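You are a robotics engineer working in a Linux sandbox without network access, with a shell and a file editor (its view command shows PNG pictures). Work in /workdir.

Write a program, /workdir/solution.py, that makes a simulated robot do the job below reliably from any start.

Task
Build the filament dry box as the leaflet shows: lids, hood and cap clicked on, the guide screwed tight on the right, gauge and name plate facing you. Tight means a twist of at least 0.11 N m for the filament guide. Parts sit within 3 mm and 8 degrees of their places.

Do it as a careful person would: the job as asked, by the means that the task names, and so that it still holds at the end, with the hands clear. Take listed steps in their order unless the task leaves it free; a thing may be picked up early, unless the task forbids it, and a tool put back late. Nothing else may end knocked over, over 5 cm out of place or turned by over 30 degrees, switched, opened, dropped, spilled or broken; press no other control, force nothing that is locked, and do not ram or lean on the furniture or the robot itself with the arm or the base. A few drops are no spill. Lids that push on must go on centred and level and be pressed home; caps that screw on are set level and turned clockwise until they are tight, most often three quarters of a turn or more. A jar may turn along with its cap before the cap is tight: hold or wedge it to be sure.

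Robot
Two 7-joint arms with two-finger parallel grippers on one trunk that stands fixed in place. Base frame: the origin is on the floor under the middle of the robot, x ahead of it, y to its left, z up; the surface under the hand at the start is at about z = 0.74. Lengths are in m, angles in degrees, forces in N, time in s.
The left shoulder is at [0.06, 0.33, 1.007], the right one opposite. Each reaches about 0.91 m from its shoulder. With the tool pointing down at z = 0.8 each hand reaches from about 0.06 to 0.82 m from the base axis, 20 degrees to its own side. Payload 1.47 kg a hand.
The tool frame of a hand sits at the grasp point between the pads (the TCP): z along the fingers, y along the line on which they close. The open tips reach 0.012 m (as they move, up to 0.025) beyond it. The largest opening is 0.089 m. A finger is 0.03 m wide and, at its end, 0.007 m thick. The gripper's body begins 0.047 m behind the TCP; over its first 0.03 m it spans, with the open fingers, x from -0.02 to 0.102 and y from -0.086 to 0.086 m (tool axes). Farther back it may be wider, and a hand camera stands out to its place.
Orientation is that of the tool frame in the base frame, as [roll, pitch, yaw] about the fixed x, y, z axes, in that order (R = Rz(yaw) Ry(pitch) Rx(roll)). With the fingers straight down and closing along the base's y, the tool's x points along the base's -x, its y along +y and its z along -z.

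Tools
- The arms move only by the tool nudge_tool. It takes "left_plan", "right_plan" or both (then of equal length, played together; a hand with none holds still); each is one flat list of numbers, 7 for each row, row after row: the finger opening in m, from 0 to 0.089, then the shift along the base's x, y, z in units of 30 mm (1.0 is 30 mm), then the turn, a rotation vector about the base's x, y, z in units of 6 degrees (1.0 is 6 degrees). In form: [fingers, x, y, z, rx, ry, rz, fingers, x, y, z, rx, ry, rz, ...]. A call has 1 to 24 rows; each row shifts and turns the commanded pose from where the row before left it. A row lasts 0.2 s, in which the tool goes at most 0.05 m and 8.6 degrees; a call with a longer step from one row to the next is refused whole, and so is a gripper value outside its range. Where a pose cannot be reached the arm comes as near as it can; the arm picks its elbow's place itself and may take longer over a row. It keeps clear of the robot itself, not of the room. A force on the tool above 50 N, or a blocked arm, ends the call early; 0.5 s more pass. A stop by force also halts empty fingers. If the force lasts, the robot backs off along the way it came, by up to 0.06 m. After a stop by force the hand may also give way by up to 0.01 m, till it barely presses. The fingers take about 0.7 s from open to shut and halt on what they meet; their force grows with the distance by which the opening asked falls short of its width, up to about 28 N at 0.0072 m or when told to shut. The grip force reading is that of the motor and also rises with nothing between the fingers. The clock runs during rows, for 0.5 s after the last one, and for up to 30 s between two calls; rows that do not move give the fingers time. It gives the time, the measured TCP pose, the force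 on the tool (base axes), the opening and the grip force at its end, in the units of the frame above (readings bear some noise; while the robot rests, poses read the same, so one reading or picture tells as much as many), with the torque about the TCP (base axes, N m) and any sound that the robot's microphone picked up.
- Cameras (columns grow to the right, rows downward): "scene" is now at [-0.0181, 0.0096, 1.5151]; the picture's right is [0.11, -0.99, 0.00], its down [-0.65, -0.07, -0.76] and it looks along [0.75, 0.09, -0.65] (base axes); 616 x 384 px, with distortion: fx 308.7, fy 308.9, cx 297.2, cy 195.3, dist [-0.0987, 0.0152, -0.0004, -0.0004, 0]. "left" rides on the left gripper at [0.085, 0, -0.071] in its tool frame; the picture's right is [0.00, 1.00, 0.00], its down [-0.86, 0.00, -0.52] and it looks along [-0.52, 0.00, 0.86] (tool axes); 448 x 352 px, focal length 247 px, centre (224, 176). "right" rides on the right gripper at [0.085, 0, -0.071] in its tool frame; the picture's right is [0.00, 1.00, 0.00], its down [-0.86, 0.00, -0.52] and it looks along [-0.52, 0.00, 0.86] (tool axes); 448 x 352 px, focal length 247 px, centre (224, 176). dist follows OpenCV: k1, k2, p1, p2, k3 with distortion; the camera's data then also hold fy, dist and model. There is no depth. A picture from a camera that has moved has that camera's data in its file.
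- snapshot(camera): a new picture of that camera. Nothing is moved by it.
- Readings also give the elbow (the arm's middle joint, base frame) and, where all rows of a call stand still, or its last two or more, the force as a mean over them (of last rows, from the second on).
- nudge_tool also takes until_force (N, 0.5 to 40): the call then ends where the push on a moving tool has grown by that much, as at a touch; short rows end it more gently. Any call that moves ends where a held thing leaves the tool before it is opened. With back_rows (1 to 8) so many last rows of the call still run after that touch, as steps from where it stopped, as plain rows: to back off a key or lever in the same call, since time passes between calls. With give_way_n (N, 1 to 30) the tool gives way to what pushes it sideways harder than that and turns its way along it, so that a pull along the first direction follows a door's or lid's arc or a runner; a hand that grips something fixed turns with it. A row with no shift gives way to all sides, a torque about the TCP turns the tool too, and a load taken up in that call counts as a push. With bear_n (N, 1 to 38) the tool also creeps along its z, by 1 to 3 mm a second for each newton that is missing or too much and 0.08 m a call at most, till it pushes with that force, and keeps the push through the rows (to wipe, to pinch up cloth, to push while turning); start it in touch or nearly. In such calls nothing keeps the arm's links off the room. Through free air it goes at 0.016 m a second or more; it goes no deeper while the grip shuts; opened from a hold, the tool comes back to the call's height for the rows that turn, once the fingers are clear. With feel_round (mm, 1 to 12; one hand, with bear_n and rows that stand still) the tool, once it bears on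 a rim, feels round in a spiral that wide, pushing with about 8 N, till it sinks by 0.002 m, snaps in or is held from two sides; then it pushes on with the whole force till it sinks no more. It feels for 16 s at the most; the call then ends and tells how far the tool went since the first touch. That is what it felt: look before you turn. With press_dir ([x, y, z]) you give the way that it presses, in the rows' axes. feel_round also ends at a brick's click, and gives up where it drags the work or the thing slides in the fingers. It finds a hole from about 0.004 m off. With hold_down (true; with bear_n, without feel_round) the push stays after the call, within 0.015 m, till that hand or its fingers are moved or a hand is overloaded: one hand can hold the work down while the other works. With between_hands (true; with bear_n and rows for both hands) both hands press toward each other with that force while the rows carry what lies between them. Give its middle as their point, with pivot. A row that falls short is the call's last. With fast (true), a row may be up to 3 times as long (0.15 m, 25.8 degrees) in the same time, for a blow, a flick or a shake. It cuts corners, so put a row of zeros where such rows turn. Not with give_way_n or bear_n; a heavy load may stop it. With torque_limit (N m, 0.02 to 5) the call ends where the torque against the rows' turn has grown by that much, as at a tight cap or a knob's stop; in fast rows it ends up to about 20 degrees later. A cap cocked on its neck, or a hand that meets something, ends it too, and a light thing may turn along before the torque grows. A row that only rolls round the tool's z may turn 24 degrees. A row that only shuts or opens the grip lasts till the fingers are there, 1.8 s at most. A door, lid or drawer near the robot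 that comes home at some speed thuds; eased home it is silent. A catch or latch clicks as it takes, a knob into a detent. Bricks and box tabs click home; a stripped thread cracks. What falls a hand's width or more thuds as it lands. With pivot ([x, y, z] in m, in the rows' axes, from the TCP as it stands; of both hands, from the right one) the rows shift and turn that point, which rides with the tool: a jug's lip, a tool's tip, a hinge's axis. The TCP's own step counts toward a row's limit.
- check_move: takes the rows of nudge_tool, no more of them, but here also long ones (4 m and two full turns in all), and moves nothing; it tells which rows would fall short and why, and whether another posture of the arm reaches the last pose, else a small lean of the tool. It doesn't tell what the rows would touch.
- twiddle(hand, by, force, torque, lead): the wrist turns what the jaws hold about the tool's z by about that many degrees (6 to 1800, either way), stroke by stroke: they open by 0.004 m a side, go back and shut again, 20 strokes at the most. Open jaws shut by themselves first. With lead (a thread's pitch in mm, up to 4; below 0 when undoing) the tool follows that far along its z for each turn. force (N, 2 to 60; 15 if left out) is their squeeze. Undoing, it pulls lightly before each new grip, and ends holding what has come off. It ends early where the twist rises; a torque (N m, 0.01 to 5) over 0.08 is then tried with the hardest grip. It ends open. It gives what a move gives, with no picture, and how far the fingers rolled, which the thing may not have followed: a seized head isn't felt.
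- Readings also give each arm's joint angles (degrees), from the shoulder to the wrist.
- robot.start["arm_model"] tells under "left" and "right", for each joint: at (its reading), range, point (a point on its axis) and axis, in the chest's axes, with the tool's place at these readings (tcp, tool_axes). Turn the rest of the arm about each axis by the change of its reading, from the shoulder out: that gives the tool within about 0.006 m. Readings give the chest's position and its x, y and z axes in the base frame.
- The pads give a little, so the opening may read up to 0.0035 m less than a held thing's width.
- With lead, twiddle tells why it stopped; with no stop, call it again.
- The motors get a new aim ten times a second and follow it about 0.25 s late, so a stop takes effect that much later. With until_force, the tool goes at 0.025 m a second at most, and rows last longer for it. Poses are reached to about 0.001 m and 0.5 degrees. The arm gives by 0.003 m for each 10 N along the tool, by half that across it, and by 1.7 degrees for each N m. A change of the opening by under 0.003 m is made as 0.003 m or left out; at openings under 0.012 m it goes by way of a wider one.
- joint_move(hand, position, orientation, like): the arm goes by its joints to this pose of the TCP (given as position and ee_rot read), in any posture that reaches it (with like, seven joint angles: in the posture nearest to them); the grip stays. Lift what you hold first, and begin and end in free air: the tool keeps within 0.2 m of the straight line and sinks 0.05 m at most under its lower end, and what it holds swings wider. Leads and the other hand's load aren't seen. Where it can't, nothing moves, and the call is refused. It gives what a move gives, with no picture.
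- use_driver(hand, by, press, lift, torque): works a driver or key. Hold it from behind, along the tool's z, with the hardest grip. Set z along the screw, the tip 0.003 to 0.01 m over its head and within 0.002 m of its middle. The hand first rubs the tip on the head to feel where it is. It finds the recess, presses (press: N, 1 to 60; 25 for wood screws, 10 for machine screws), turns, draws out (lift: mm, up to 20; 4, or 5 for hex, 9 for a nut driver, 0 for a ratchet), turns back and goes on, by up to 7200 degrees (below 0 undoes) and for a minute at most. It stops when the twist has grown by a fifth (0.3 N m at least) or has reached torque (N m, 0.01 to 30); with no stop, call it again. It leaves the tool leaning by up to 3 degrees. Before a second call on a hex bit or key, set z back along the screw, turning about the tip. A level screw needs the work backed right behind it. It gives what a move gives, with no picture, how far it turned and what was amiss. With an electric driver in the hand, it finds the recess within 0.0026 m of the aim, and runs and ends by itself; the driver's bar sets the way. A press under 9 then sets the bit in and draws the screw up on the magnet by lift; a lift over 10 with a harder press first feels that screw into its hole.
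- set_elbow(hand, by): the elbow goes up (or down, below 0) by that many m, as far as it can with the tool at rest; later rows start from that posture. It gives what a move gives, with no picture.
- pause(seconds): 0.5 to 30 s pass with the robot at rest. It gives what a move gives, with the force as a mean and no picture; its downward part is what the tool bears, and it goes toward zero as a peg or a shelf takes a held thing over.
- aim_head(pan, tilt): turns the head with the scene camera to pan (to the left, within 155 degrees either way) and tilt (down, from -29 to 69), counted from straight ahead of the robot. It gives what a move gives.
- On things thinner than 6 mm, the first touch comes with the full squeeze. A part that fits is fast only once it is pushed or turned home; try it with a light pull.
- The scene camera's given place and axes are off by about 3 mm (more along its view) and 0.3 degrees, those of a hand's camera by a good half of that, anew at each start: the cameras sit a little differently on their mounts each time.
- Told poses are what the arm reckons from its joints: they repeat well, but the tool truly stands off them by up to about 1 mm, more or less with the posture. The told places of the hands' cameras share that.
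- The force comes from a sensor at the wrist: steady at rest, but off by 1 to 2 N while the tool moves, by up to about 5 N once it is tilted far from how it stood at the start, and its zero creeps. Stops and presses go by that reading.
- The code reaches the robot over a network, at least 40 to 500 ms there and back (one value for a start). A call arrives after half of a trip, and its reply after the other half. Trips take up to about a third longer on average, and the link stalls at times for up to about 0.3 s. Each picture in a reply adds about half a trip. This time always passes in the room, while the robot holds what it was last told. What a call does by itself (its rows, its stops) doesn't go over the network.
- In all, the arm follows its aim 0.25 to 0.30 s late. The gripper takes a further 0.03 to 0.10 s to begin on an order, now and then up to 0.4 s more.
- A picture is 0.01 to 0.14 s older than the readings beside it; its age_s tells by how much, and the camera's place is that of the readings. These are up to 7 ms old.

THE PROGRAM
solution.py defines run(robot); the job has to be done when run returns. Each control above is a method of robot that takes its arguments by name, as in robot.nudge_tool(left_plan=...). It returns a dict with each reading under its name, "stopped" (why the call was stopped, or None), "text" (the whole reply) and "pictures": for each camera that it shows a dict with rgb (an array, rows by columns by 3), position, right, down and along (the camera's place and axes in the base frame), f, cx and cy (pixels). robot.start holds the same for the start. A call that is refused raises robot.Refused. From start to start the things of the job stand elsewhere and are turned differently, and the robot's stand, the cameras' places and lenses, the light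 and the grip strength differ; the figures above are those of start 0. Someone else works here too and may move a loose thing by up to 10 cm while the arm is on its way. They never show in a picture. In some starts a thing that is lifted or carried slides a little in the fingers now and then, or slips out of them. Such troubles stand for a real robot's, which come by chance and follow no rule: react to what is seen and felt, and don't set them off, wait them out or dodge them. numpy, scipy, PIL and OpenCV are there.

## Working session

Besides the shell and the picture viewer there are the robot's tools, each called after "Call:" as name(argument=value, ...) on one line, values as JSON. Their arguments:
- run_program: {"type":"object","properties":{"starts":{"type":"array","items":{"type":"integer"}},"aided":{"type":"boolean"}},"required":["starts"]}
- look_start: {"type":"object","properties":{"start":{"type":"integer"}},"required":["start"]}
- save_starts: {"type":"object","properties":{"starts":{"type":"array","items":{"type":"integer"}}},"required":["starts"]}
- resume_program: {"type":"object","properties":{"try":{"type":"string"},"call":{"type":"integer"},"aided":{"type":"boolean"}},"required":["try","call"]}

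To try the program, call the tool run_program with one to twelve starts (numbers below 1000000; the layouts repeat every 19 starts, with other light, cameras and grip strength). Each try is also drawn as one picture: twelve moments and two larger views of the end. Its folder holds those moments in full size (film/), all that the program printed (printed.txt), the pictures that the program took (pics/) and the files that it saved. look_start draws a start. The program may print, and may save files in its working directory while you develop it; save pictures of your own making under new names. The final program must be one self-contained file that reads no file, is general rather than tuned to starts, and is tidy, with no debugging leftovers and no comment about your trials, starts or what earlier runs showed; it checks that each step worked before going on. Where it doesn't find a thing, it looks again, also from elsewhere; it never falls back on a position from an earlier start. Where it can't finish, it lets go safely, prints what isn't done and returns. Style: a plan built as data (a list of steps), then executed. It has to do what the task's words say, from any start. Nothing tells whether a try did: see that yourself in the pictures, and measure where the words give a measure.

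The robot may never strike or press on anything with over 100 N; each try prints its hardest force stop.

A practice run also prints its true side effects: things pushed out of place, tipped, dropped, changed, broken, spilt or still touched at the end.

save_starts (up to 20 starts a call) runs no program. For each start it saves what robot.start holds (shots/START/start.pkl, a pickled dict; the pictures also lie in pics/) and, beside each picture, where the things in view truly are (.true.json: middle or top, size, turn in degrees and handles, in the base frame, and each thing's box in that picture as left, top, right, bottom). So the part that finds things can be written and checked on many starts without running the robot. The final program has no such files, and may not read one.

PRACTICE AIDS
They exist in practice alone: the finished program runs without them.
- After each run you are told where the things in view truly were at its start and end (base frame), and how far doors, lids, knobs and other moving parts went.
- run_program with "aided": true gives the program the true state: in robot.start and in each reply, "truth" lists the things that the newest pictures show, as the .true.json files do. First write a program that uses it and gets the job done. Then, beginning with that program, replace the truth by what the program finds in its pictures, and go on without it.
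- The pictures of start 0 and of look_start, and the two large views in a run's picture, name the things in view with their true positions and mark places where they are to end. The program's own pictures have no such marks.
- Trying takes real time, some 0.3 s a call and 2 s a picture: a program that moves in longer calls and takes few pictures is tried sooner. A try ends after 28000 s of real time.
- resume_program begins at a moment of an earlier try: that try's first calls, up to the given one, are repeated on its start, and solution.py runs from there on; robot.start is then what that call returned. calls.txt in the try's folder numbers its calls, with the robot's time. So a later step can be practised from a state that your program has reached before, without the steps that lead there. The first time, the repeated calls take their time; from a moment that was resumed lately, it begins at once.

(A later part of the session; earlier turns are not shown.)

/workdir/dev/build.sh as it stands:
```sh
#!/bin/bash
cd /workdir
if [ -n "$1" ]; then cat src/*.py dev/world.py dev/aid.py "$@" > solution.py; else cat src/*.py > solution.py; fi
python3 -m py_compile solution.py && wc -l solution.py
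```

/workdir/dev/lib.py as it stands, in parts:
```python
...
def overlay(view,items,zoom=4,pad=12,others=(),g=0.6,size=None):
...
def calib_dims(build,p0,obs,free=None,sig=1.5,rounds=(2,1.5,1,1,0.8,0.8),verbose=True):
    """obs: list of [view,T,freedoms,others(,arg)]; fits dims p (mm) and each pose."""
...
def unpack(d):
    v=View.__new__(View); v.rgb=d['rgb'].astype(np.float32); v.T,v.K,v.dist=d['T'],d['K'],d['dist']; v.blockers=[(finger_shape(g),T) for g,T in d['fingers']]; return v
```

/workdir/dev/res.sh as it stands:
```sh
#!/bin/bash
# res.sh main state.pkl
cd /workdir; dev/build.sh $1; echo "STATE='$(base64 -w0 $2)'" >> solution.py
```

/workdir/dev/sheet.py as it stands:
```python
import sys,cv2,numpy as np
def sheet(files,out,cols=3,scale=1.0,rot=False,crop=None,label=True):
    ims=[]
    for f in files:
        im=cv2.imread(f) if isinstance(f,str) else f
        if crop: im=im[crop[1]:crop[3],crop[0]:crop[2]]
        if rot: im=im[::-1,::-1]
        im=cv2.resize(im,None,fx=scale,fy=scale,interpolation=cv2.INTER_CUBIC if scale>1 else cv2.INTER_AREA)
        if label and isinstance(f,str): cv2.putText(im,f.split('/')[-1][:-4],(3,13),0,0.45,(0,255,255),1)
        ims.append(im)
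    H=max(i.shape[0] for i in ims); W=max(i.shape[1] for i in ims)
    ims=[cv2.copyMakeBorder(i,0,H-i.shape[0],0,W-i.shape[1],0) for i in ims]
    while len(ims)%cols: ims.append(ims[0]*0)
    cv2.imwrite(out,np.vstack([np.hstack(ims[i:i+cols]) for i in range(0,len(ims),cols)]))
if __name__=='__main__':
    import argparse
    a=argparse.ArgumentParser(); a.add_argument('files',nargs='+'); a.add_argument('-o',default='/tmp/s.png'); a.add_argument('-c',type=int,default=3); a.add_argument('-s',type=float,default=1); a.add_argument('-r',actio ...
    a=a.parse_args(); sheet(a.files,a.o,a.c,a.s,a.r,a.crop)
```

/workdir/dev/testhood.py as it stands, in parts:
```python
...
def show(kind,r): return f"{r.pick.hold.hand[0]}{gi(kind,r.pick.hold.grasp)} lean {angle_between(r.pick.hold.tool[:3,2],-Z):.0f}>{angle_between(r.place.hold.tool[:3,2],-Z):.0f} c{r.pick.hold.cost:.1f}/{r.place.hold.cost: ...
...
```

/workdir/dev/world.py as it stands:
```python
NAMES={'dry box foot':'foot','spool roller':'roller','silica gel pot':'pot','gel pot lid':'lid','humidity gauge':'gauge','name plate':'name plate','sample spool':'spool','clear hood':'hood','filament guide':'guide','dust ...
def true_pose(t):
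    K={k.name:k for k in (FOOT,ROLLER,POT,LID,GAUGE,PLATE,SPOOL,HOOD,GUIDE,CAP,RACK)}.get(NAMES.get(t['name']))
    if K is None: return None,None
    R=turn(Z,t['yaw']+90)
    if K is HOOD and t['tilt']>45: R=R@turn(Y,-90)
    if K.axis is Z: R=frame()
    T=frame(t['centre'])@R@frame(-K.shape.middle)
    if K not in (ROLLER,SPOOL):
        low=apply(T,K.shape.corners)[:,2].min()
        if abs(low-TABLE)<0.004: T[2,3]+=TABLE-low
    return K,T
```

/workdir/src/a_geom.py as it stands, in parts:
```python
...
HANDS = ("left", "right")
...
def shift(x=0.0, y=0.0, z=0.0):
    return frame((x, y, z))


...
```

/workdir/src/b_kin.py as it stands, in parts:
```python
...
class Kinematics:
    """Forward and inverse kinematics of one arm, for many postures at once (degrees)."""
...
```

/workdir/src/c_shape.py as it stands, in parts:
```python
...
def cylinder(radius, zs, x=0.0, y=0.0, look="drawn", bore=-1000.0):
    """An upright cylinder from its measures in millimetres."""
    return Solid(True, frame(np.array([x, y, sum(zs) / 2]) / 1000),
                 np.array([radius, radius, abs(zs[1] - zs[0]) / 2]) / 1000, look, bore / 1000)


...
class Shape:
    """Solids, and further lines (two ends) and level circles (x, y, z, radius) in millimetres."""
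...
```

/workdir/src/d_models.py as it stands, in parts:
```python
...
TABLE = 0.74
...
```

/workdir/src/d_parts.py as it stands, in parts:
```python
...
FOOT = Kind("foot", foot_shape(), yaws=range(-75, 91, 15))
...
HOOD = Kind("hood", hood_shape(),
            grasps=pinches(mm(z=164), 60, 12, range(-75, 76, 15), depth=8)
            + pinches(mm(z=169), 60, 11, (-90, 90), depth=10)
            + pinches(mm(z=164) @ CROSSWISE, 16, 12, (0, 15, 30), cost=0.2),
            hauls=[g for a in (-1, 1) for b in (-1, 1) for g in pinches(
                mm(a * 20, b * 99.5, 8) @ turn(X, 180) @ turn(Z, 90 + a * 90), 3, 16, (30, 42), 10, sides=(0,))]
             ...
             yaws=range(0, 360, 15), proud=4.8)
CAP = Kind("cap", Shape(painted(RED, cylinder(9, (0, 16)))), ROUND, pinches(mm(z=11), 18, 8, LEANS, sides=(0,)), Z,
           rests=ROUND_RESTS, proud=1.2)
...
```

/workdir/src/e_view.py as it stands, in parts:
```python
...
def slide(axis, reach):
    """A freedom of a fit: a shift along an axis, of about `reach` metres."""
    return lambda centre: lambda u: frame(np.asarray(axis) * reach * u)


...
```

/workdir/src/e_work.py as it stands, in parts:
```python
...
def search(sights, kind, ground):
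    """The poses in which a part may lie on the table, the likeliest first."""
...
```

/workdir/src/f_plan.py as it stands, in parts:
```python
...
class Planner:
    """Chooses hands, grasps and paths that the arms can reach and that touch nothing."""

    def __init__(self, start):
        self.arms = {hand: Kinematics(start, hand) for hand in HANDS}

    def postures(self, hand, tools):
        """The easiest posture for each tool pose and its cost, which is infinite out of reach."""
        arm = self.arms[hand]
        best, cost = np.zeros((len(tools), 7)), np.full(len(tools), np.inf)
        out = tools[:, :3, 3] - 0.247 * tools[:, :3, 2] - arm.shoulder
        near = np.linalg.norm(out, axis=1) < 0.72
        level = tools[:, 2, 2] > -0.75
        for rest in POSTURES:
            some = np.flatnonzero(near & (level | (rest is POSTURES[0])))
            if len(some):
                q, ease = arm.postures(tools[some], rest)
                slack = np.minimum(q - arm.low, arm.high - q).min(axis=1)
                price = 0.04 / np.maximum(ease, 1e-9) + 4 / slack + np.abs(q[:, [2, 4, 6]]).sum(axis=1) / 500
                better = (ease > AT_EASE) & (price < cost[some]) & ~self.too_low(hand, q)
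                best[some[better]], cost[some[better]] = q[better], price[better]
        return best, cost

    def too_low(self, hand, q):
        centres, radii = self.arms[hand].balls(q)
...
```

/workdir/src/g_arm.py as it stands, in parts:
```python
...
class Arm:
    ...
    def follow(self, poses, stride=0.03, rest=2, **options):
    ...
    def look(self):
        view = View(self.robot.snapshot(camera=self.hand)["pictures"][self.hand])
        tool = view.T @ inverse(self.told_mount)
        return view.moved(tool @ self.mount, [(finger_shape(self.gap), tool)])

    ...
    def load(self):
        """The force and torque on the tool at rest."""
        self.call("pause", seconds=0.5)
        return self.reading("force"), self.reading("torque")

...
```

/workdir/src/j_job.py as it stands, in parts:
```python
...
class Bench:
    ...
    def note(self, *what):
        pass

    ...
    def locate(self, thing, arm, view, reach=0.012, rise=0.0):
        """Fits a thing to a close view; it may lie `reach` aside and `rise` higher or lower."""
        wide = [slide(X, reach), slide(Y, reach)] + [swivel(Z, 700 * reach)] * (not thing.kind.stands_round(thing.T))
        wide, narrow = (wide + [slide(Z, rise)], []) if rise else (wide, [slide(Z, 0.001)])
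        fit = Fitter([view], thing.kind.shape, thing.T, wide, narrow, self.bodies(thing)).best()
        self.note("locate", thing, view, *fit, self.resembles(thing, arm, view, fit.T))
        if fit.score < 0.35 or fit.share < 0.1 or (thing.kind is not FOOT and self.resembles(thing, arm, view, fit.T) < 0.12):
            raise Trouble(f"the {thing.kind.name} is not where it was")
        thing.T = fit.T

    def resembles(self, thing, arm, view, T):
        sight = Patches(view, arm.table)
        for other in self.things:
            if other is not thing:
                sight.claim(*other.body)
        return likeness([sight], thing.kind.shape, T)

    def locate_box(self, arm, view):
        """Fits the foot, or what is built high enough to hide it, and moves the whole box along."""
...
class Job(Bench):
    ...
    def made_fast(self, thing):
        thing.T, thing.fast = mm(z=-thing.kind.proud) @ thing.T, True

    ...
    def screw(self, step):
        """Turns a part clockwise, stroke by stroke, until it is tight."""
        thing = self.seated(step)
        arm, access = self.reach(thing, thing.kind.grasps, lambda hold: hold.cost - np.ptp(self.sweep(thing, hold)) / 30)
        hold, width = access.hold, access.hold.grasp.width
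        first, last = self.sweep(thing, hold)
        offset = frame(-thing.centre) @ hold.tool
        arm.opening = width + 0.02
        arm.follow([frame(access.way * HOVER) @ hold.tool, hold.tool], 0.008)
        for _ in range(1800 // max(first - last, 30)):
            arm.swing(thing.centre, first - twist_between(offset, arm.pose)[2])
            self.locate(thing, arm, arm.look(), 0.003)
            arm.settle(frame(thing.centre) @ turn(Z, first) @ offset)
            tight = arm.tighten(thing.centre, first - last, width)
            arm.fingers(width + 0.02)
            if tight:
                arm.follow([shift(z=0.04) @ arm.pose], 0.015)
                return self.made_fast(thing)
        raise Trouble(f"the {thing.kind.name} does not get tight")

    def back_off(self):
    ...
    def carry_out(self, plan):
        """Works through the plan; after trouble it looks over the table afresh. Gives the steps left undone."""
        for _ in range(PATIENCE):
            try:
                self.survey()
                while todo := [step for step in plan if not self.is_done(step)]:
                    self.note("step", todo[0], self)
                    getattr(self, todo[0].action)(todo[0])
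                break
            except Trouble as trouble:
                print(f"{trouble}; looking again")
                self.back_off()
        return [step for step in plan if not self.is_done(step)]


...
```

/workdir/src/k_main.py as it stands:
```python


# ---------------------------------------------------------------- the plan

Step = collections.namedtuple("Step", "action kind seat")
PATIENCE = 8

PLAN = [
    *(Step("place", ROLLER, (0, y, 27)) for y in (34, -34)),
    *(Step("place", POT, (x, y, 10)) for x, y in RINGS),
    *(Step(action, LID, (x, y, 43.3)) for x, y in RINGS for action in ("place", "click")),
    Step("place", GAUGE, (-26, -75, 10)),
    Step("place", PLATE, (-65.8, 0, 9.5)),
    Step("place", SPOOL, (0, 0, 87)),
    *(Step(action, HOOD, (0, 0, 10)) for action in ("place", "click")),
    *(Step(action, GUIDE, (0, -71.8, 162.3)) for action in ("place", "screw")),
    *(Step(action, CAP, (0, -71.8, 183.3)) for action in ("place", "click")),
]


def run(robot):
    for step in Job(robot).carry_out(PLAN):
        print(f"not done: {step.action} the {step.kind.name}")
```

```bash
cd /workdir; d=$(ls -d runs/* | tail -1); grep -v '^   #' $d/log.txt | cut -c1-170; sed -n '/== place cap/,$p' $d/log.txt | grep '^   #' | tail -32 | cut -c1-150 | sed 's/ q \[.*//'
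```

```text
== place guide 396 680.6 cpu 0
 #396 plan guide l3 lean 22 open 0.050/0.038 q [54 50  2 85  2 24 -6] to [659.1 -73.  907.4]
 #401 locate guide moved [ 2.3  0.8 -0. ] [0. 0. 0.] s0.69/1.00 L0.65 err [ 1.3 -0.6 -0. ] tilt 0
 #401 plan guide l3 lean 22 open 0.050/0.038 q [54 50  2 84  2 24 -7] to [659.1 -73.  907.4]
 #404 locate guide moved [-0.   0.2 -0.1] [0. 0. 0.] s0.56/1.00 L0.66 err [ 1.3 -0.4 -0.1] tilt 0
 #409 held guide moved [0.7 0.1 0.1] [-0.   0.3  0. ] s0.59/0.77 L0.63 err [2.  0.  0.4] tilt 0
 #409 locate hood moved [ 2.4  0.  -0.2] [0.  0.  0.2] s0.82/0.52 L0.22 err [ 1.4 -0.9  0.5] tilt 0 yaw -0.1
 #416 down guide tool-goal [-0.4  0.2  0.1] in foot [ -0.4 -71.2 167.2]
 #419 locate hood moved [ 0.1 -0.5 -0.3] [ 0.  0. -0.] s0.78/0.66 L0.23 err [ 1.5 -1.4  0.2] tilt 0 yaw -0.1
 #419 locate guide moved [-0.3  0.4  1.7] [0. 0. 0.] s0.75/1.00 L0.66 err [ 1.5 -1.   1.7] tilt 0
 #419 result guide [ -0.3 -71.4 168.8]
== screw guide 420 721.0 cpu 3
 #425 locate guide moved [-2.1  1.2 -0. ] [0. 0. 0.] s0.67/1.00 L0.65 err [-0.5  0.1  1.7] tilt 0
 #428 locate guide moved [-0.2  0.8 -0.3] [0. 0. 0.] s0.58/1.00 L0.66 err [-0.8  0.9  1.3] tilt 0
  twists [ 1 -1 -2 -2 -4 -7 -3 -2 -6 -4 -2]
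 #446 locate guide moved [-0.4 -0.1 -0.4] [0. 0. 0.] s0.57/1.00 L0.66 err [-0.2  0.8  2. ] tilt 0
  twists [ 1 -2 -4 -1 -5 -5 -4 -3 -7 -3 -1]
 #463 locate guide moved [-1.2 -0.6 -0.2] [0. 0. 0.] s0.61/1.00 L0.66 err [-0.4  1.1  1.8] tilt 0
  twists [-1 -1 -3 -4 -4 -2 -3 -3 -5 -6 -1]
 #480 locate guide moved [-1.  -0.4 -0.3] [0. 0. 0.] s0.64/1.00 L0.66 err [-0.4  0.8  1.5] tilt 0
  twists [-1 -3 -3 -5 -4 -7 -3 -6 -6 -7 -7]
 #497 locate guide moved [-0.1  0.2 -0.4] [0. 0. 0.] s0.58/1.00 L0.66 err [-0.5  0.9  2.1] tilt 0
  twists [ 1  1 -2 -5 -1 -2 -3 -5 -2 -4 -1]
 #514 locate guide moved [-0.9 -0.2 -0.2] [0. 0. 0.] s0.54/1.00 L0.66 err [-0.4  0.8  1.9] tilt 0
  twists [ 1 -1 -1 -6 -5 -7 -5 -6 -4 -6 -1]
 #531 locate guide moved [-0.4 -0.1 -0.3] [0. 0. 0.] s0.58/1.00 L0.66 err [-0.8  1.7  2.5] tilt 0
  twists [ 1 -3 -2 -1 -3 -3 -7 -4 -7 -6 -3]
 #548 locate guide moved [-0.2 -0.3 -0.3] [0. 0. 0.] s0.60/1.00 L0.66 err [0.  1.3 2.2] tilt 0
  twists [ 0 -2 -1 -5 -2 -5 -3 -7 -5 -6 -4]
 #566 locate guide moved [-0.1 -0.  -0.3] [0. 0. 0.] s0.57/1.00 L0.66 err [-0.   1.3  1.9] tilt 0
  twists [-2 -5 -3 -4 -2 -6 -6 -7 -4 -6 -7]
 #583 locate guide moved [-0.2  0.2 -0.3] [0. 0. 0.] s0.56/1.00 L0.66 err [-0.3  1.5  2.6] tilt 0
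  twists [-4 -2 -4 -1 -6 -5 -4 -6 -6 -4 -4]
 #600 locate guide moved [-0.2 -0.  -0.3] [0. 0. 0.] s0.56/1.00 L0.65 err [-0.5  1.5  2.3] tilt 0
  twists [ -1  -1  -2  -5  -3  -4  -4  -3 -10  -8  -5]
 #617 locate guide moved [-0.8 -0.6 -0.3] [0. 0. 0.] s0.62/1.00 L0.66 err [-0.2  0.9  3. ] tilt 0
  twists [ 4  9 13 12 17 26 27 15 20 27]
== place cap 633 1078.1 cpu 6
 #633 plan cap l4 lean 30 open 0.042/0.030 q [57 53 -5 84 -4 14 13] to [661.8 -73.5 924.4]
 #638 locate cap moved [ 2.6  0.7 -0. ] [0. 0. 0.] s0.70/1.00 L0.69 err [ 1. -1. -0.] tilt 0
 #638 plan cap l4 lean 30 open 0.042/0.030 q [56 53 -5 83 -4 14 13] to [661.8 -73.5 924.4]
 #641 locate cap moved [ 4.1  1.1 -0. ] [0. 0. 0.] s0.08/1.00 L0.00 err [47.2 50.1 -0.1] tilt 0
the cap is not where it was; looking again
LEFT [('place', 'cap'), ('click', 'cap')]
   #634 nudge r t1080 p [ 650.9  -75.9 1039.8] F [0.7, 0.4, -0.3] M [-0.04, 0.1, 0.02] g 0.0464 0.0  
   #635 joint r t1082 p [ 380.7 -499.9 1069.8] F [0.3, 0.2, -0.2] M [-0.01, 0.06, 0.01] g 0.0464 0.0  
   #636 joint l t1085 p [ 491.9 -236.4 1039.7] F [-0.3, 0.2, 1.1] M [0.05, 0.05, 0.0] g 0.0376 0.0  
   #637 nudge l t1089 p [ 490.1 -239.3  829. ] F [-0.6, 0.2, 0.9] M [0.04, 0.0, 0.03] g 0.0887 0.0  
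   #639 nudge l t1091 p [ 494.5 -236.3  828.1] F [-0.8, 0.0, 1.1] M [0.08, -0.01, 0.05] g 0.042 0.1  
   #640 nudge l t1094 p [ 515.3 -258.9  776.7] F [-0.8, 0.3, 1.1] M [0.04, -0.02, 0.02] g 0.042 0.1  
   #642 nudge l t1096 p [ 515.2 -258.9  776.7] F [-0.6, 0.5, 0.9] M [0.01, 0.0, 0.0] g 0.054 0.0  
   #643 nudge l t1098 p [ 492.7 -236.4  832.9] F [-0.7, 0.6, 0.8] M [-0.01, -0.01, 0.0] g 0.054 0.0  
```

```bash
cd /workdir; dev/res.sh dev/none.py runs/021_start0/state_633.pkl
```

```text
1788 solution.py
```

Call:
resume_program(try="021_start0", call=633, aided=true)

```text
start 0: the program ran to its end; ended at 1704 s after 369 calls; force stops 0; side effects: none; picture: runs/022_start0/film.png
truly, at the start (base frame, m): spool roller middle [0.478, 0.131, 0.763], turned -95.0 degrees; spool roller middle [0.473, 0.061, 0.763], turned -95.0 degrees; silica gel pot middle [0.621, 0.263, 0.76], turned 141.0 degrees; silica gel pot middle [0.621, 0.355, 0.76], turned 167.0 degrees; silica gel pot middle [0.776, -0.012, 0.76], turned 50.0 degrees; humidity gauge middle [0.479, -0.017, 0.756], turned 158.0 degrees; name plate middle [0.471, -0.158, 0.752], turned 4.0 degrees; sample spool middle [0.73, 0.197, 0.806], turned -74.0 degrees; gel pot lid middle [0.514, 0.253, 0.745], turned -49.0 degrees; gel pot lid middle [0.514, 0.312, 0.745], turned -88.0 degrees; gel pot lid middle [0.484, 0.386, 0.745], turned -168.0 degrees; clear hood middle [0.72, -0.271, 0.789], turned 43.0 degrees; filament guide middle [0.47, -0.269, 0.755], turned -162.0 degrees; dust cap middle [0.521, -0.264, 0.748], turned -90.0 degrees; roller holder middle [0.476, 0.097, 0.751], turned -95.0 degrees; dry box foot middle [0.65, 0.0, 0.756], turned -90.0 degrees
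truly, at the end (base frame, m): clear hood middle [0.657, -0.002, 0.836], turned -92.0 degrees; filament guide middle [0.654, -0.074, 0.917], turned -134.0 degrees; dust cap middle [0.483, -0.316, 0.748], turned -94.0 degrees; roller holder middle [0.476, 0.096, 0.751], turned -95.0 degrees
LEFT 2
```

```bash
cd /workdir; d=$(ls -d runs/* | tail -1); grep -v '^   #' $d/log.txt | cut -c1-170; grep '^   #' $d/log.txt | tail -34 | cut -c1-150 | sed 's/ q \[.*//'
```

```text
== place cap 634 1079.2 cpu 1
 #634 plan cap l4 lean 30 open 0.042/0.030 q [57 53 -5 84 -4 14 13] to [661.8 -73.5 924.4]
 #639 locate cap moved [ 2.8  0.8 -0.1] [0. 0. 0.] s0.71/1.00 L0.70 err [ 1.3 -0.9 -0.1] tilt 0
 #639 plan cap l4 lean 30 open 0.042/0.030 q [56 53 -5 83 -4 14 13] to [661.8 -73.5 924.4]
 #642 locate cap moved [ 4.3  1.  -0. ] [0. 0. 0.] s0.07/1.00 L0.00 err [47.6 50.1 -0.1] tilt 0
the cap is not where it was; looking again
 #671 found roller rack m0.65 [476.1  92.9 751.5] tilt 0 err [ 0.1 -3.1  0.5] tilt 0 yaw 0.3
 #671 found cap m0.38 [ 478.3 -314.9  748. ] tilt 0 err [-0.7 -0.9  0. ] tilt 0
== place cap 672 1140.2 cpu 5
 #672 plan cap l4 lean 30 open 0.042/0.030 q [56 56  2 78  1 16 -5] to [661.8 -73.5 924.4]
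 #675 locate cap moved [ 1.7  0.7 -0. ] [0. 0. 0.] s0.76/1.00 L0.70 err [ 1.  -0.3 -0. ] tilt 0
 #675 plan cap l4 lean 30 open 0.042/0.030 q [55 56  2 78  2 16 -5] to [661.8 -73.5 924.4]
 #678 locate cap moved [ 0.2  0.3 -0.2] [0. 0. 0.] s0.77/1.00 L0.67 err [ 1.2  0.1 -0.3] tilt 0
 #683 held cap moved [-0.5  0.6 -1.6] [ 0.4  0.7 -0. ] s0.83/0.51 L0.65 err [ 1.1 -0.2 -2.2] tilt 1
 #683 locate hood moved [-3.7 -2.  -0. ] [ 0.  0. -2.] s0.84/0.47 L0.11 err [ 0.8 -1.4  0.2] tilt 0 yaw -0.1
 #686 held cap moved [ 0.   0.6 -0.7] [ 0.9  0.5 -0. ] s0.67/0.53 L0.60 err [ 1.  -0.3 -0.8] tilt 0
 #690 down cap tool-goal [ 0.2 -1.  -0.3] in foot [-181.7 -313.    -0.4]
the hood is not where it was; looking again
 #723 found roller rack m0.65 [476.4  93.  751.5] tilt 0 err [ 0.4 -3.   0.5] tilt 0 yaw 0.1
 #723 found cap m0.50 [ 478.  -315.8  748. ] tilt 0 err [-2.  -1.8  0. ] tilt 0
== place cap 724 1229.9 cpu 11
 #724 plan cap l4 lean 30 open 0.042/0.030 q [56 56  2 78  1 16 -5] to [661.8 -73.5 924.4]
 #727 locate cap moved [ 2.8  1.  -0.1] [0. 0. 0.] s0.70/1.00 L0.69 err [ 0.8 -0.9 -0.1] tilt 0
 #727 plan cap l4 lean 30 open 0.042/0.030 q [55 56  2 78  2 17 -5] to [661.8 -73.5 924.4]
 #730 locate cap moved [ 0.1  0.1 -0.3] [0. 0. 0.] s0.73/1.00 L0.66 err [ 0.9 -0.8 -0.3] tilt 0
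 #735 held cap moved [-0.5  0.6 -1.6] [ 0.1  0.3 -0. ] s0.84/0.51 L0.65 err [ 0.7 -0.6 -2.4] tilt 0
 #735 locate hood moved [-3.4 -2.2  0. ] [ 0.  0. -2.] s0.85/0.48 L0.11 err [ 1.1 -1.6  0.3] tilt 0 yaw -0.1
 #738 held cap moved [-0.1  0.9 -0.7] [ 0.5  0.4 -0. ] s0.69/0.51 L0.61 err [ 0.5 -0.4 -0.8] tilt 0
 #742 down cap tool-goal [-0.3 -0.2 -0.3] in foot [-181.4 -313.1   -0.5]
the hood is not where it was; looking again
 #775 found roller rack m0.62 [476.3  92.8 751.5] tilt 0 err [ 0.3 -3.2  0.5] tilt 0 yaw 0.3
 #775 found cap m0.58 [ 478.7 -315.7  748. ] tilt 0 err [-1.3 -1.7  0. ] tilt 0
== place cap 776 1317.7 cpu 17
 #776 plan cap l4 lean 30 open 0.042/0.030 q [56 56  2 78  1 16 -5] to [661.8 -73.5 924.4]
 #779 locate cap moved [ 2.4  0.6 -0.1] [0. 0. 0.] s0.73/1.00 L0.70 err [ 1.1 -1.1 -0.1] tilt 0
 #779 plan cap l4 lean 30 open 0.042/0.030 q [55 56  2 78  2 17 -5] to [661.8 -73.5 924.4]
 #782 locate cap moved [ 0.1  0.  -0.2] [0. 0. 0.] s0.71/1.00 L0.67 err [ 1.2 -1.1 -0.3] tilt 0
 #787 held cap moved [-0.2  0.4 -1.8] [ 0.2  0.3 -0. ] s0.81/0.51 L0.65 err [ 0.8 -0.4 -1.8] tilt 0
 #787 locate hood moved [-3.7 -1.9 -0.1] [ 0.  0. -2.] s0.85/0.46 L0.11 err [ 0.8 -1.4  0.1] tilt 0 yaw -0.1
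 #790 held cap moved [ 0.1  0.2 -0.2] [0.5 0.3 0. ] s0.54/0.54 L0.61 err [ 0.7 -0.9 -0. ] tilt 1
 #794 down cap tool-goal [ 0.4 -0.3  0.4] in foot [-180.7 -313.4    0.1]
the hood is not where it was; looking again
 #825 found roller rack m0.65 [476.1  92.8 751.5] tilt 0 err [ 0.1 -3.2  0.5] tilt 0 yaw 0.3
 #825 found cap m0.37 [ 480.4 -316.5  748. ] tilt 0 err [-0.6 -1.5  0. ] tilt 0
== place cap 826 1403.4 cpu 22
 #826 plan cap l4 lean 30 open 0.042/0.030 q [55 56  2 77  2 17 -5] to [661.8 -73.5 924.4]
 #829 locate cap moved [ 1.2  1.1 -0.1] [0. 0. 0.] s0.67/1.00 L0.69 err [ 0.7 -0.4 -0.1] tilt 0
 #829 plan cap l4 lean 30 open 0.042/0.030 q [55 56  2 77  2 17 -5] to [661.8 -73.5 924.4]
 #832 locate cap moved [ 0.3  0.  -0.2] [0. 0. 0.] s0.71/1.00 L0.65 err [ 0.9 -0.4 -0.3] tilt 0
 #837 held cap moved [-0.8  0.7 -1.8] [ 0.2  0.4 -0. ] s0.84/0.51 L0.65 err [ 0.4 -0.6 -2. ] tilt 0
 #837 locate hood moved [-3.7 -2.1 -0. ] [ 0.  0. -2.] s0.85/0.47 L0.11 err [ 0.8 -1.5  0.2] tilt 0 yaw -0.1
 #840 held cap moved [ 0.1  0.4 -0.5] [ 0.5  0.3 -0. ] s0.65/0.51 L0.60 err [ 0.5 -0.6 -1.2] tilt 0
 #844 down cap tool-goal [-0.3 -0.3 -0.3] in foot [-180.6 -313.7   -0.6]
the hood is not where it was; looking again
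 #877 found roller rack m0.64 [476.5  94.1 751.5] tilt 0 err [ 0.5 -1.9  0.5] tilt 0 yaw 0.1
 #877 found cap m0.52 [ 479.2 -316.5  748. ] tilt 0 err [-1.8 -1.5  0. ] tilt 0
== place cap 878 1493.6 cpu 27
 #878 plan cap l4 lean 30 open 0.042/0.030 q [56 56  2 77  1 17 -5] to [661.8 -73.5 924.4]
 #881 locate cap moved [ 2.5  0.9 -0.1] [0. 0. 0.] s0.72/1.00 L0.70 err [ 0.7 -0.6 -0.1] tilt 0
 #881 plan cap l4 lean 30 open 0.042/0.030 q [55 56  2 77  2 17 -5] to [661.8 -73.5 924.4]
 #884 locate cap moved [ 0.2  0.3 -0.3] [0. 0. 0.] s0.73/1.00 L0.65 err [ 0.8 -0.3 -0.3] tilt 0
 #889 held cap moved [-0.1  0.5 -1.3] [ 0.3  0.7 -0. ] s0.72/0.54 L0.65 err [ 0.6 -0.5 -1.1] tilt 1
 #889 locate hood moved [-3.5 -2.   0.1] [ 0.  0. -2.] s0.85/0.46 L0.11 err [ 1.  -1.4  0.3] tilt 0 yaw -0.1
 #892 held cap moved [ 0.   0.6 -1.1] [ 0.5  0.3 -0. ] s0.75/0.51 L0.60 err [ 0.6 -0.5 -1.1] tilt 1
 #896 down cap tool-goal [ 0.1 -0.8 -0.6] in foot [-180.1 -314.1   -0.9]
the hood is not where it was; looking again
 #929 found roller rack m0.61 [475.9  92.9 751.5] tilt 0 err [-0.1 -3.1  0.5] tilt 0 yaw 0.3
 #929 found cap m0.60 [ 479.8 -316.6  748. ] tilt 0 err [-1.2 -1.6  0. ] tilt 0
== place cap 930 1578.4 cpu 32
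 #930 plan cap l4 lean 30 open 0.042/0.030 q [56 56  2 77  2 17 -5] to [661.8 -73.5 924.4]
 #933 locate cap moved [ 2.6  0.4 -0.1] [0. 0. 0.] s0.74/1.00 L0.69 err [ 1.4 -1.2 -0.1] tilt 0
 #933 plan cap l4 lean 30 open 0.042/0.030 q [55 56  2 77  2 17 -6] to [661.8 -73.5 924.4]
 #936 locate cap moved [ 0.1  0.3 -0.2] [0. 0. 0.] s0.76/1.00 L0.66 err [ 1.5 -0.9 -0.3] tilt 0
 #941 held cap moved [-0.   0.5 -1.3] [ 0.3  0.6 -0. ] s0.80/0.51 L0.65 err [ 1.  -0.5 -2. ] tilt 0
 #941 locate hood moved [-3.3 -2.   0. ] [ 0.  0. -2.] s0.85/0.45 L0.11 err [ 1.2 -1.5  0.3] tilt 0 yaw -0.1
 #944 held cap moved [-0.2  1.1 -1.1] [ 0.5  0.3 -0. ] s0.77/0.52 L0.61 err [ 0.4  0.2 -2.2] tilt 0
 #948 down cap tool-goal [ 0.1 -0.1 -1.2] in foot [-179.5 -314.3   -1.4]
the hood is not where it was; looking again
 #979 found roller rack m0.66 [475.9  92.9 751.5] tilt 0 err [-0.1 -3.1  0.5] tilt 0 yaw 0.3
 #979 found cap m0.38 [ 481.6 -317.6  748. ] tilt 0 err [-0.4 -1.6  0. ] tilt 0
== place cap 980 1662.7 cpu 37
 #980 plan cap l4 lean 30 open 0.042/0.030 q [55 56  2 77  2 17 -5] to [661.8 -73.5 924.4]
 #983 locate cap moved [ 1.8  0.7 -0.1] [0. 0. 0.] s0.71/1.00 L0.69 err [ 1.3 -0.9 -0.1] tilt 0
 #983 plan cap l4 lean 30 open 0.042/0.030 q [55 57  2 76  2 17 -6] to [661.8 -73.5 924.4]
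 #986 locate cap moved [ 0.1  0.1 -0.2] [0. 0. 0.] s0.73/1.00 L0.66 err [ 1.4 -0.7 -0.3] tilt 0
 #991 held cap moved [ 0.2  0.3 -1.8] [ 0.3  0.5 -0. ] s0.85/0.51 L0.65 err [ 0.8 -0.5 -1.5] tilt 0
 #991 locate hood moved [-3.6 -2.  -0. ] [ 0.  0. -2.] s0.85/0.46 L0.10 err [ 0.9 -1.5  0.2] tilt 0 yaw -0.1
 #994 held cap moved [ 0.3  0.1 -0.7] [ 1.   0.7 -0. ] s0.65/0.54 L0.61 err [ 1.1 -1.3 -1.3] tilt 1
 #998 down cap tool-goal [ 0.3 -0.5 -0.3] in foot [-178.3 -315.3   -0.6]
the hood is not where it was; looking again
LEFT [('place', 'cap'), ('click', 'cap')]
   #954 joint l t1626 p [ 582.6  560.6 1040. ] F [-0.5, 0.2, 1.3] M [0.0, 0.09, -0.04] g 0.054 0.1  
   #955 nudge l t1627 p [ 585.2  559.  1040.4] F [-0.1, 0.0, 1.4] M [0.01, 0.13, -0.02] g 0.0887 0.1  
   #957 nudge l t1630 p [ 764.4  460.  1040. ] F [-0.3, 0.1, 1.3] M [0.0, 0.09, -0.02] g 0.0887 0.1  
   #959 nudge l t1633 p [ 763.7  190.2 1039.8] F [-0.4, 0.0, 1.3] M [0.01, 0.08, -0.02] g 0.0887 0.1  
   #961 joint l t1635 p [ 504.1  350.4 1040.7] F [0.1, 0.0, 1.7] M [0.0, 0.16, 0.0] g 0.0887 0.0  
   #962 nudge l t1636 p [ 503.6  349.5 1039.4] F [-0.3, 0.1, 1.2] M [-0.01, 0.09, -0.02] g 0.0887 0.1  
   #964 nudge l t1639 p [ 534.   119.6 1040.4] F [-0.2, -0.3, 1.4] M [0.05, 0.11, 0.01] g 0.0887 0.1  
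   #966 joint l t1641 p [ 379.8  500.4 1070.1] F [-0.3, -0.2, 1.2] M [0.04, 0.01, -0.03] g 0.0887 0.1  
   #967 nudge r t1644 p [ 584.  -559.8 1039.6] F [-0.6, 1.1, 0.1] M [-0.13, -0.08, -0.06] g 0.0887 0.1  
   #969 nudge r t1647 p [ 764.1 -460.5 1039.9] F [-0.6, 1.1, 0.3] M [-0.12, -0.05, -0.06] g 0.0887 0.1  
   #971 nudge r t1650 p [ 764.  -189.8 1040.6] F [-0.7, 1.3, 0.1] M [-0.15, -0.09, -0.07] g 0.0887 0.0  
   #973 joint r t1652 p [ 504.  -350.5 1039.8] F [-0.5, 1.1, 0.2] M [-0.13, -0.06, -0.06] g 0.0887 0.1  
   #974 nudge r t1653 p [ 504.3 -349.1 1040.3] F [-0.4, 1.1, 0.2] M [-0.12, -0.04, -0.05] g 0.0887 0.0  
   #976 nudge r t1656 p [ 533.9 -121.  1040.1] F [-0.4, 1.2, 0.4] M [-0.14, -0.03, -0.06] g 0.0887 0.1  
   #978 joint r t1659 p [ 380.3 -500.2 1070. ] F [-0.1, 1.0, 0.5] M [-0.14, -0.01, 0.0] g 0.0887 0.0  
   #980 pause r t1663 p [ 380.3 -500.2 1070. ] F [0.0, 0.8, 0.4] M [-0.1, 0.0, 0.01] g 0.0887 0.0  
   #981 joint l t1666 p [ 460.7 -284.9 1040.2] F [-0.7, -0.3, 1.7] M [0.11, -0.01, 0.06] g 0.0887 0.1  
   #982 nudge l t1668 p [ 462.3 -281.1  828. ] F [-0.7, 0.1, 1.0] M [0.05, -0.03, 0.05] g 0.0887 0.0  
   #984 nudge l t1670 p [ 463.7 -282.2  828.2] F [-0.5, -0.1, 1.1] M [0.09, 0.01, 0.04] g 0.0424 0.0  
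   #985 nudge l t1674 p [ 477.8 -308.3  776.8] F [-0.7, -0.1, 1.3] M [0.09, -0.02, 0.06] g 0.0424 0.1  
   #987 nudge l t1675 p [ 479.4 -310.2  772.3] F [-0.7, 0.0, 1.1] M [0.07, -0.03, 0.06] g 0.0424 0.1  
   #988 nudge l t1677 p [ 479.4 -310.2  772.3] F [-0.5, 0.2, 1.3] M [0.07, 0.01, 0.05] g 0.0177 27.6  
   #989 nudge l t1682 p [656.1 -70.  980.8] F [-0.7, -0.4, 1.4] M [0.11, 0.03, 0.06] g 0.0177 28.2  
   #990 nudge l t1684 p [656.2 -70.1 980.4] F [-0.6, 0.0, 1.3] M [0.05, 0.05, 0.03] g 0.0177 27.6  
   #992 nudge l t1690 p [ 497.1 -285.2  788.2] F [-0.7, 0.3, 0.9] M [0.03, -0.02, 0.03] g 0.0177 28.4  
   #993 nudge l t1692 p [ 479.1 -309.9  787.5] F [-0.4, 0.2, 1.2] M [0.06, 0.03, 0.04] g 0.0177 27.7  
   #995 nudge l t1693 p [ 478.9 -309.8  787.5] F [-0.4, -0.2, 1.2] M [0.11, 0.03, 0.05] g 0.0177 28.3  
   #996 pause l t1694 p [ 478.9 -309.7  787.4] F [-0.4, -0.1, 1.0] M [0.09, 0.03, 0.04] g 0.0177 28.0  
   #997 nudge l t1696 p [ 479.5 -310.3  772. ] F [-0.1, 0.2, 1.7] M [0.06, 0.05, 0.02] g 0.0177 28.2 STOP 
   #998 pause l t1697 p [ 479.4 -310.4  772. ] F [-0.2, 0.3, 1.3] M [0.05, 0.05, 0.02] g 0.0177 27.9  
   #999 nudge l t1699 p [ 479.5 -310.4  772. ] F [-0.4, 0.3, 1.2] M [0.05, 0.03, 0.03] g 0.042 0.1  
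   #1000 nudge l t1701 p [ 463.2 -282.3  828.2] F [-0.5, 0.4, 0.9] M [0.01, 0.0, 0.03] g 0.042 0.1  
   #1001 nudge l t1702 p [ 463.2 -282.3  828.2] F [-0.6, 0.1, 1.0] M [0.07, -0.01, 0.05] g 0.054 0.0  
   #1002 nudge l t1704 p [ 446.3 -253.6  883.4] F [-0.4, 0.1, 1.2] M [0.08, 0.03, 0.03] g 0.054 0.0  
```

```bash
cd /workdir; cat > dev/fitcap.py <<'E'
exec(open('/workdir/dev/lib.py').read())
def build(p): return Shape([cylinder(p['r'],(0,p['h1'])),cylinder(p['r2'],(p['h1'],p['h']))])
obs=[]
for f in sorted(glob.glob('runs/022_start0/*_cap.pkl'))[2:26]:
    d=pickle.load(open(f,'rb')); T=d['pose'].copy()
    if 'held' in f:
        if int(f.split('/')[-1][:3]) not in (683,735,787,837,889): continue
        T[2,3]=d['ref'][2,3]
    else: T[2,3]=TABLE
    obs.append([unpack(d['view']),T,[slide(X,.002),slide(Y,.002),slide(Z,.0002)],()])
p,_=calib_dims(build,dict(r=9,h1=15,r2=8.4,h=16),obs)
cv2.imwrite('/tmp/s.png',np.hstack([cv2.resize(overlay(o[0],[(build(p),o[1])],size=260),(260,260)) for o in obs[:4]]))
E
python3 dev/fitcap.py
```

```text
{'r': 8.88, 'h1': 15.56, 'r2': 8.88, 'h': 15.57} rms 0.14
```

View /tmp/s.png

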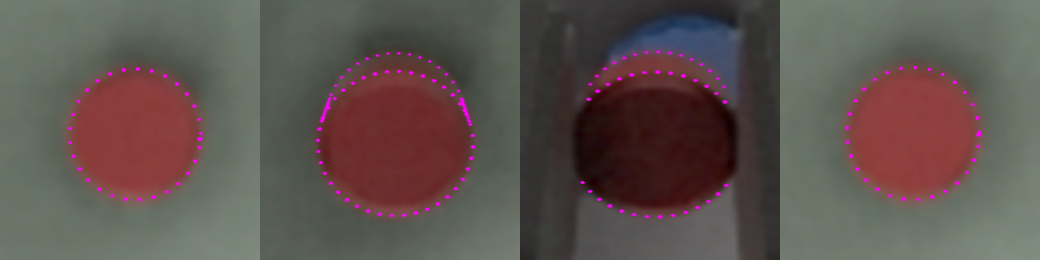

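```bash
cd /workdir; sed -i 's/p,_=calib_dims(build,dict(r=9,h1=15,r2=8.4,h=16),obs)/p,_=calib_dims(build,dict(r=9,h1=14.8,r2=7.8,h=16),obs,free=["r","h1","r2"],rounds=(1,.8,.8,.8,.8))/' dev/fitcap.py; python3 dev/fitcap.py
python3 - <<'E'
p='src/j_job.py'; s=open(p).read()
s=s.replace('''        if fit.score < 0.35 or fit.share < 0.1 or (thing.kind is not FOOT and self.resembles(thing, arm, view, fit.T) < 0.12):
''','''        large = thing.kind in (FOOT, HOOD)
        if fit.share < 0.1 or fit.score < (0.42 if large else 0.3) or not (large or self.resembles(thing, arm, view, fit.T) > 0.15):
''')
s=s.replace('''                print(f"{trouble}; looking again")
''','''                print(f"{trouble}; looking again")
                self.planner.whim += 0.15
''')
s=s.replace('''                    self.note("step", todo[0], self)
                    getattr(self, todo[0].action)(todo[0])
''','''                    self.note("step", todo[0], self)
                    getattr(self, todo[0].action)(todo[0])
                    self.planner.whim = 0.0
''')
s=s.replace('''                arm.follow([shift(z=0.04) @ arm.pose], 0.015)
                return self.made_fast(thing)
''','''                arm.follow([shift(z=0.04) @ arm.pose], 0.015)
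                self.locate_box(arm, arm.look())
                return self.made_fast(thing)
''')
open(p,'w').write(s)
p='src/f_plan.py'; s=open(p).read()
s=s.replace('''        self.arms = {hand: Kinematics(start, hand) for hand in HANDS}

''','''        self.arms = {hand: Kinematics(start, hand) for hand in HANDS}
        self.whim = 0.0

''',1)
s=s.replace('''    """Chooses hands, grasps and paths that the arms can reach and that touch nothing."""
''','''    """Chooses hands, grasps and paths that the arms can reach and that touch nothing.

    A `whim` above zero shifts the costs about, so that a failed step is not tried the same way again.
    """
''')
s=s.replace('''        return best, cost

    def too_low''','''        return best, cost + self.whim * (1 + np.sin(40 * self.whim + 2 * arm.side + tools[:, :3, :3].sum(axis=(1, 2)) * 5))

    def too_low''')
open(p,'w').write(s)
E
cat > dev/show.sh <<'E'
#!/bin/bash
# show.sh run [pattern]: compact log
grep -v '^   #' /workdir/runs/$1/log.txt | grep -v ' plan \| found ' | sed 's/  */ /g;s/\[ /[/g' | cut -c1-${W:-130}
E
chmod +x dev/show.sh
```

```text
{'r': 8.97, 'h1': 14.52, 'r2': 7.5, 'h': 16.0} rms 0.23
```

```bash
cd /workdir; sed -i 's/Shape(painted(RED, cylinder(9, (0, 16)))), ROUND, pinches(mm(z=11), 18, 8, LEANS, sides=(0,)), Z,/Shape(painted(RED, cylinder(8.95, (0, 14.6))) + [cylinder(7.5, (14.6, 16))]),\n           ROUND, pinches(mm(z=11), 18, 8, LEANS, sides=(0,)), Z,/' src/d_parts.py; dev/res.sh dev/none.py runs/022_start0/state_672.pkl
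```

```text
1797 solution.py
```

Call:
resume_program(try="022_start0", call=672, aided=true)

```text
start 0: the program ran to its end; ended at 1202 s after 41 calls; force stops 0; side effects: none; picture: runs/023_start0/film.png
truly, at the start (base frame, m): spool roller middle [0.478, 0.131, 0.763], turned -95.0 degrees; spool roller middle [0.473, 0.061, 0.763], turned -95.0 degrees; silica gel pot middle [0.621, 0.263, 0.76], turned 141.0 degrees; silica gel pot middle [0.621, 0.355, 0.76], turned 167.0 degrees; silica gel pot middle [0.776, -0.012, 0.76], turned 50.0 degrees; humidity gauge middle [0.479, -0.017, 0.756], turned 158.0 degrees; name plate middle [0.471, -0.158, 0.752], turned 4.0 degrees; sample spool middle [0.73, 0.197, 0.806], turned -74.0 degrees; gel pot lid middle [0.514, 0.253, 0.745], turned -49.0 degrees; gel pot lid middle [0.514, 0.312, 0.745], turned -88.0 degrees; gel pot lid middle [0.484, 0.386, 0.745], turned -168.0 degrees; clear hood middle [0.72, -0.271, 0.789], turned 43.0 degrees; filament guide middle [0.47, -0.269, 0.755], turned -162.0 degrees; dust cap middle [0.521, -0.264, 0.748], turned -90.0 degrees; roller holder middle [0.476, 0.097, 0.751], turned -95.0 degrees; dry box foot middle [0.65, 0.0, 0.756], turned -90.0 degrees
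truly, at the end (base frame, m): spool roller middle [0.656, -0.037, 0.767], turned -92.0 degrees; spool roller middle [0.658, 0.032, 0.767], turned -92.0 degrees; silica gel pot middle [0.676, -0.08, 0.77], turned 110.0 degrees; silica gel pot middle [0.637, 0.075, 0.77], turned 136.0 degrees; humidity gauge middle [0.627, -0.077, 0.766], turned 88.0 degrees; name plate middle [0.591, 0.0, 0.762], turned -93.0 degrees; sample spool middle [0.656, -0.002, 0.827], turned -92.0 degrees; gel pot lid middle [0.681, 0.074, 0.79], turned -83.0 degrees; gel pot lid middle [0.676, -0.08, 0.79], turned -134.0 degrees; gel pot lid middle [0.637, 0.075, 0.79], turned 160.0 degrees; clear hood middle [0.657, -0.002, 0.836], turned -92.0 degrees; filament guide middle [0.654, -0.074, 0.917], turned -134.0 degrees; dust cap middle [0.654, -0.074, 0.932], turned -64.0 degrees; dry box foot middle [0.647, -0.002, 0.756], turned -92.0 degrees; roller holder middle [0.476, 0.096, 0.751], turned -95.0 degrees; spool holder middle [0.73, 0.197, 0.753], turned -74.0 degrees
LEFT 0
```

```bash
cd /workdir; d=$(ls runs | tail -1); dev/show.sh $d | head -24; sed -n '/held cap/,$p' runs/$d/log.txt | grep '^   #' | head -34 | cut -c1-150 | sed 's/ q \[.*//;s/ M \[[^]]*\]//'
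```

```text
== place cap 673 1141.3 cpu 0
 #676 locate cap moved [1.6 0.6 0. ] [0. 0. 0.] s0.38/1.00 L0.70 err [0.9 -0.3 0. ] tilt 0
 #679 locate cap moved [0.3 0.3 -0. ] [0. 0. 0.] s0.59/1.00 L0.68 err [1.2 0. -0. ] tilt 0
 #684 held cap moved [0.6 0.1 -0.9] [-0.8 -1.2 -0. ] s0.66/0.72 L0.66 err [1.7 -0.3 -0.6] tilt 0
 #684 locate hood moved [-3.5 -2.1 -0.1] [0. 0. -2.] s0.87/0.45 L0.10 err [1. -1.6 0.1] tilt 0 yaw -0.1
 #686 held cap moved [0.2 -0.1 -0.4] [-0. -0. 0.] s0.70/0.72 L0.67 err [1.8 -0.6 -0.7] tilt 2
 #686 locate hood moved [0.1 0.1 -0. ] [0. 0. 0.] s0.79/0.54 L0.15 err [1.2 -1.5 0.1] tilt 0 yaw -0.1
 #693 down cap tool-goal [-0.4 0.4 0.1] in foot [-0.4 -71.4 184.6]
 #696 locate hood moved [-0.5 -0. -0.4] [0. 0. -0.] s0.86/0.60 L0.23 err [0.7 -1.5 -0.3] tilt 0 yaw -0.1
 #696 locate cap moved [-0.3 0.6 1.7] [0. 0. 0.] s0.34/1.00 L0.66 err [1.2 -0.8 0.5] tilt 0
 #696 result cap [-0.3 -71.2 186.2]
== click cap 697 1179.7 cpu 3
 #699 locate cap moved [0.2 -0.6 0.1] [0. 0. 0.] s0.36/1.00 L0.67 err [1.4 -1.4 0.6] tilt 0
 #712 pressed cap [-0.4 0.5 -5.5] 1
LEFT []
   #685 nudge l t1164 p [649.3 -72.3 972.9] F [-0.4, 0.2, 1.0] g 0.0177 27.2  
   #687 nudge l t1166 p [649.4 -72.2 972.9] F [-0.3, 0.0, 1.4] g 0.0177 27.7  
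   #688 pause l t1167 p [649.4 -72.2 972.9] F [-0.4, 0.3, 1.0] g 0.0177 28.4  
   #689 nudge l t1168 p [649.4 -72.3 963.6] F [-0.8, 0.5, 1.1] g 0.0177 27.6 STOP 
   #690 pause l t1170 p [649.5 -72.6 964. ] F [-0.6, 0.2, 1.1] g 0.0177 28.0  
   #691 nudge l t1173 p [648.8 -71.8 960.6] F [-0.6, 0.3, 1.0] g 0.0177 27.6  
   #692 nudge l t1174 p [648.9 -71.9 958. ] F [-0.7, 0.1, 1.4] g 0.0177 27.6 STOP 
   #693 pause l t1175 p [649.1 -71.9 958. ] F [-0.5, -0.3, 1.4] g 0.0177 27.8  
   #694 nudge l t1176 p [649.1 -71.9 958. ] F [-0.4, 0.3, 1.2] g 0.03 0.1  
   #695 nudge l t1178 p [ 621.1  -55.6 1014.1] F [-0.6, 0.2, 0.8] g 0.03 0.1  
   #697 pause l t1180 p [ 621.1  -55.7 1014. ] F [-0.6, 0.1, 1.0] g 0.03 0.1  
   #698 nudge l t1181 p [ 628.1  -59.1 1030.9] F [-0.4, 0.1, 1.0] g 0.06 0.1  
   #700 nudge l t1183 p [ 628.1  -59.1 1030.9] F [-0.7, 0.0, 1.0] g 0.0 21.8  
   #701 nudge l t1185 p [654.6 -75.1 977.1] F [-0.4, 0.2, 1.2] g 0.0 22.2  
   #702 nudge l t1186 p [655.9 -75.6 974.2] F [-0.3, 0.0, 1.2] g 0.0 21.8  
   #703 pause l t1188 p [655.9 -75.6 974.1] F [-0.4, -0.2, 1.1] g 0.0 21.6  
   #704 nudge l t1189 p [656.  -75.5 969.9] F [-0.6, 0.0, 1.9] g 0.0 21.9 STOP 
   #705 pause l t1190 p [656.  -75.6 969.9] F [-0.7, 0.2, 1.9] g 0.0 21.8  
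   #706 nudge l t1192 p [656.5 -75.8 969.7] F [-0.6, 0.3, 5.1] g 0.0 22.2  
   #707 nudge l t1193 p [656.4 -75.6 969.6] F [-0.5, -0.3, 8.5] g 0.0 21.6  
   #708 nudge l t1194 p [656.  -75.3 969.5] F [0.1, -0.8, 11.5] g 0.0 21.9  
   #709 nudge l t1196 p [655.8 -75.5 969.2] F [1.0, -0.5, 15.4] g 0.0 21.9  
   #710 nudge l t1197 p [656.  -75.6 969. ] F [1.2, -0.4, 17.8] g 0.0 22.0  
   #711 nudge l t1199 p [655.8 -75.2 968.1] F [1.0, -0.5, 20.9] g 0.0 21.8  HEARD snap
   #712 nudge l t1200 p [655.8 -75.3 968.6] F [1.2, 0.2, 3.5] g 0.0 22.1  
   #713 nudge l t1202 p [ 627.7  -58.5 1024.3] F [-0.4, 0.3, 1.2] g 0.0 22.2  
```

```bash
cd /workdir; sed -i 's/(0, -71.8, 183.3)/(0, -71.8, 183.9)/' src/k_main.py; sed -i 's/fit.score < (0.42 if large else 0.3) or not (large or self.resembles(thing, arm, view, fit.T) > 0.15)/fit.score < (0.42 if large else 0.2) or not (large or self.resembles(thing, arm, view, fit.T) > 0.2)/' src/j_job.py
cat > dev/summ.py <<'E'
import sys,re,glob,os
for d in sorted(glob.glob(f'/workdir/runs/{sys.argv[1]}*')):
    if not os.path.exists(d+'/log.txt'): continue
    L=open(d+'/log.txt').read().split('\n'); out=[]; step=''; n=0; t=0; snaps=0; tw=''
    for l in L:
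        m=re.match(r'\s+#(\d+)',l)
        if m: n=int(m[1])
        m=re.search(r' t(\d+) p ',l)
        if m: t=m[1]
        if l.startswith('=='): step=' '.join(l.split()[1:3])
        if 'HEARD' in l:
            h=l.split('HEARD')[1].split(' q ')[0].strip()
            if 'snap' in h and step.startswith('click'): snaps+=1
            else: out.append(f'#{n} [{step}] heard {h}')
        if '!!' in l: out.append(f'#{n} [{step}] '+l.split('!!')[1].split(' q ')[0][:90])
        if 'looking again' in l: out.append(f'#{n} [{step}] '+l.split(';')[0][:100])
        if l.startswith('LEFT') and l!='LEFT []': out.append(l[:60])
        if 'Error' in l or 'Traceback' in l: out.append(l[:150])
        if 'twists' in l: tw=l
        m=re.match(r' #\d+ (held|locate|found) (.*?) (moved|m0).*err \[(.*?)\] tilt (\d+)(?: yaw (\S+))?',l)
        if m:
            e=[float(x) for x in m[4].split()]; lim=6 if m[1]=='found' else 3.6
            s=re.search(r's(\d\.\d+)/',l)
            if (max(map(abs,e))>lim and (not s or float(s[1])>.2)) or (m[6] and abs(float(m[6]))>4 and not(m[1]!='held' and abs(float(m[6]))>172 and m[2][0] in 'gnf')): out.append('ERR'+re.sub(r'\s+',' ',l)[:125])
        m=re.match(r' #\d+ held (.*?) moved \[(.*?)\] \[(.*?)\]',l)
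        if m and (max(abs(float(x)) for x in m[2].split())>3 or max(abs(float(x)) for x in m[3].split())>3): out.append('SLID'+re.sub(r'\s+',' ',l)[:125])
    faces=[re.search(r' (\S+)$',l)[1][:4] for l in L if ' face ' in l]
    s=int(d.split('start')[1])
    print(f"{os.path.basename(d)} L{s%19} calls {n} t {t} snaps {snaps} faces {faces} tw",' '.join(tw.replace(']','').split()[-6:]))
    for o in out[:int(os.environ.get('N',14))]: print('    ',o)
E
dev/build.sh dev/none.py
```

```text
1797 solution.py
```

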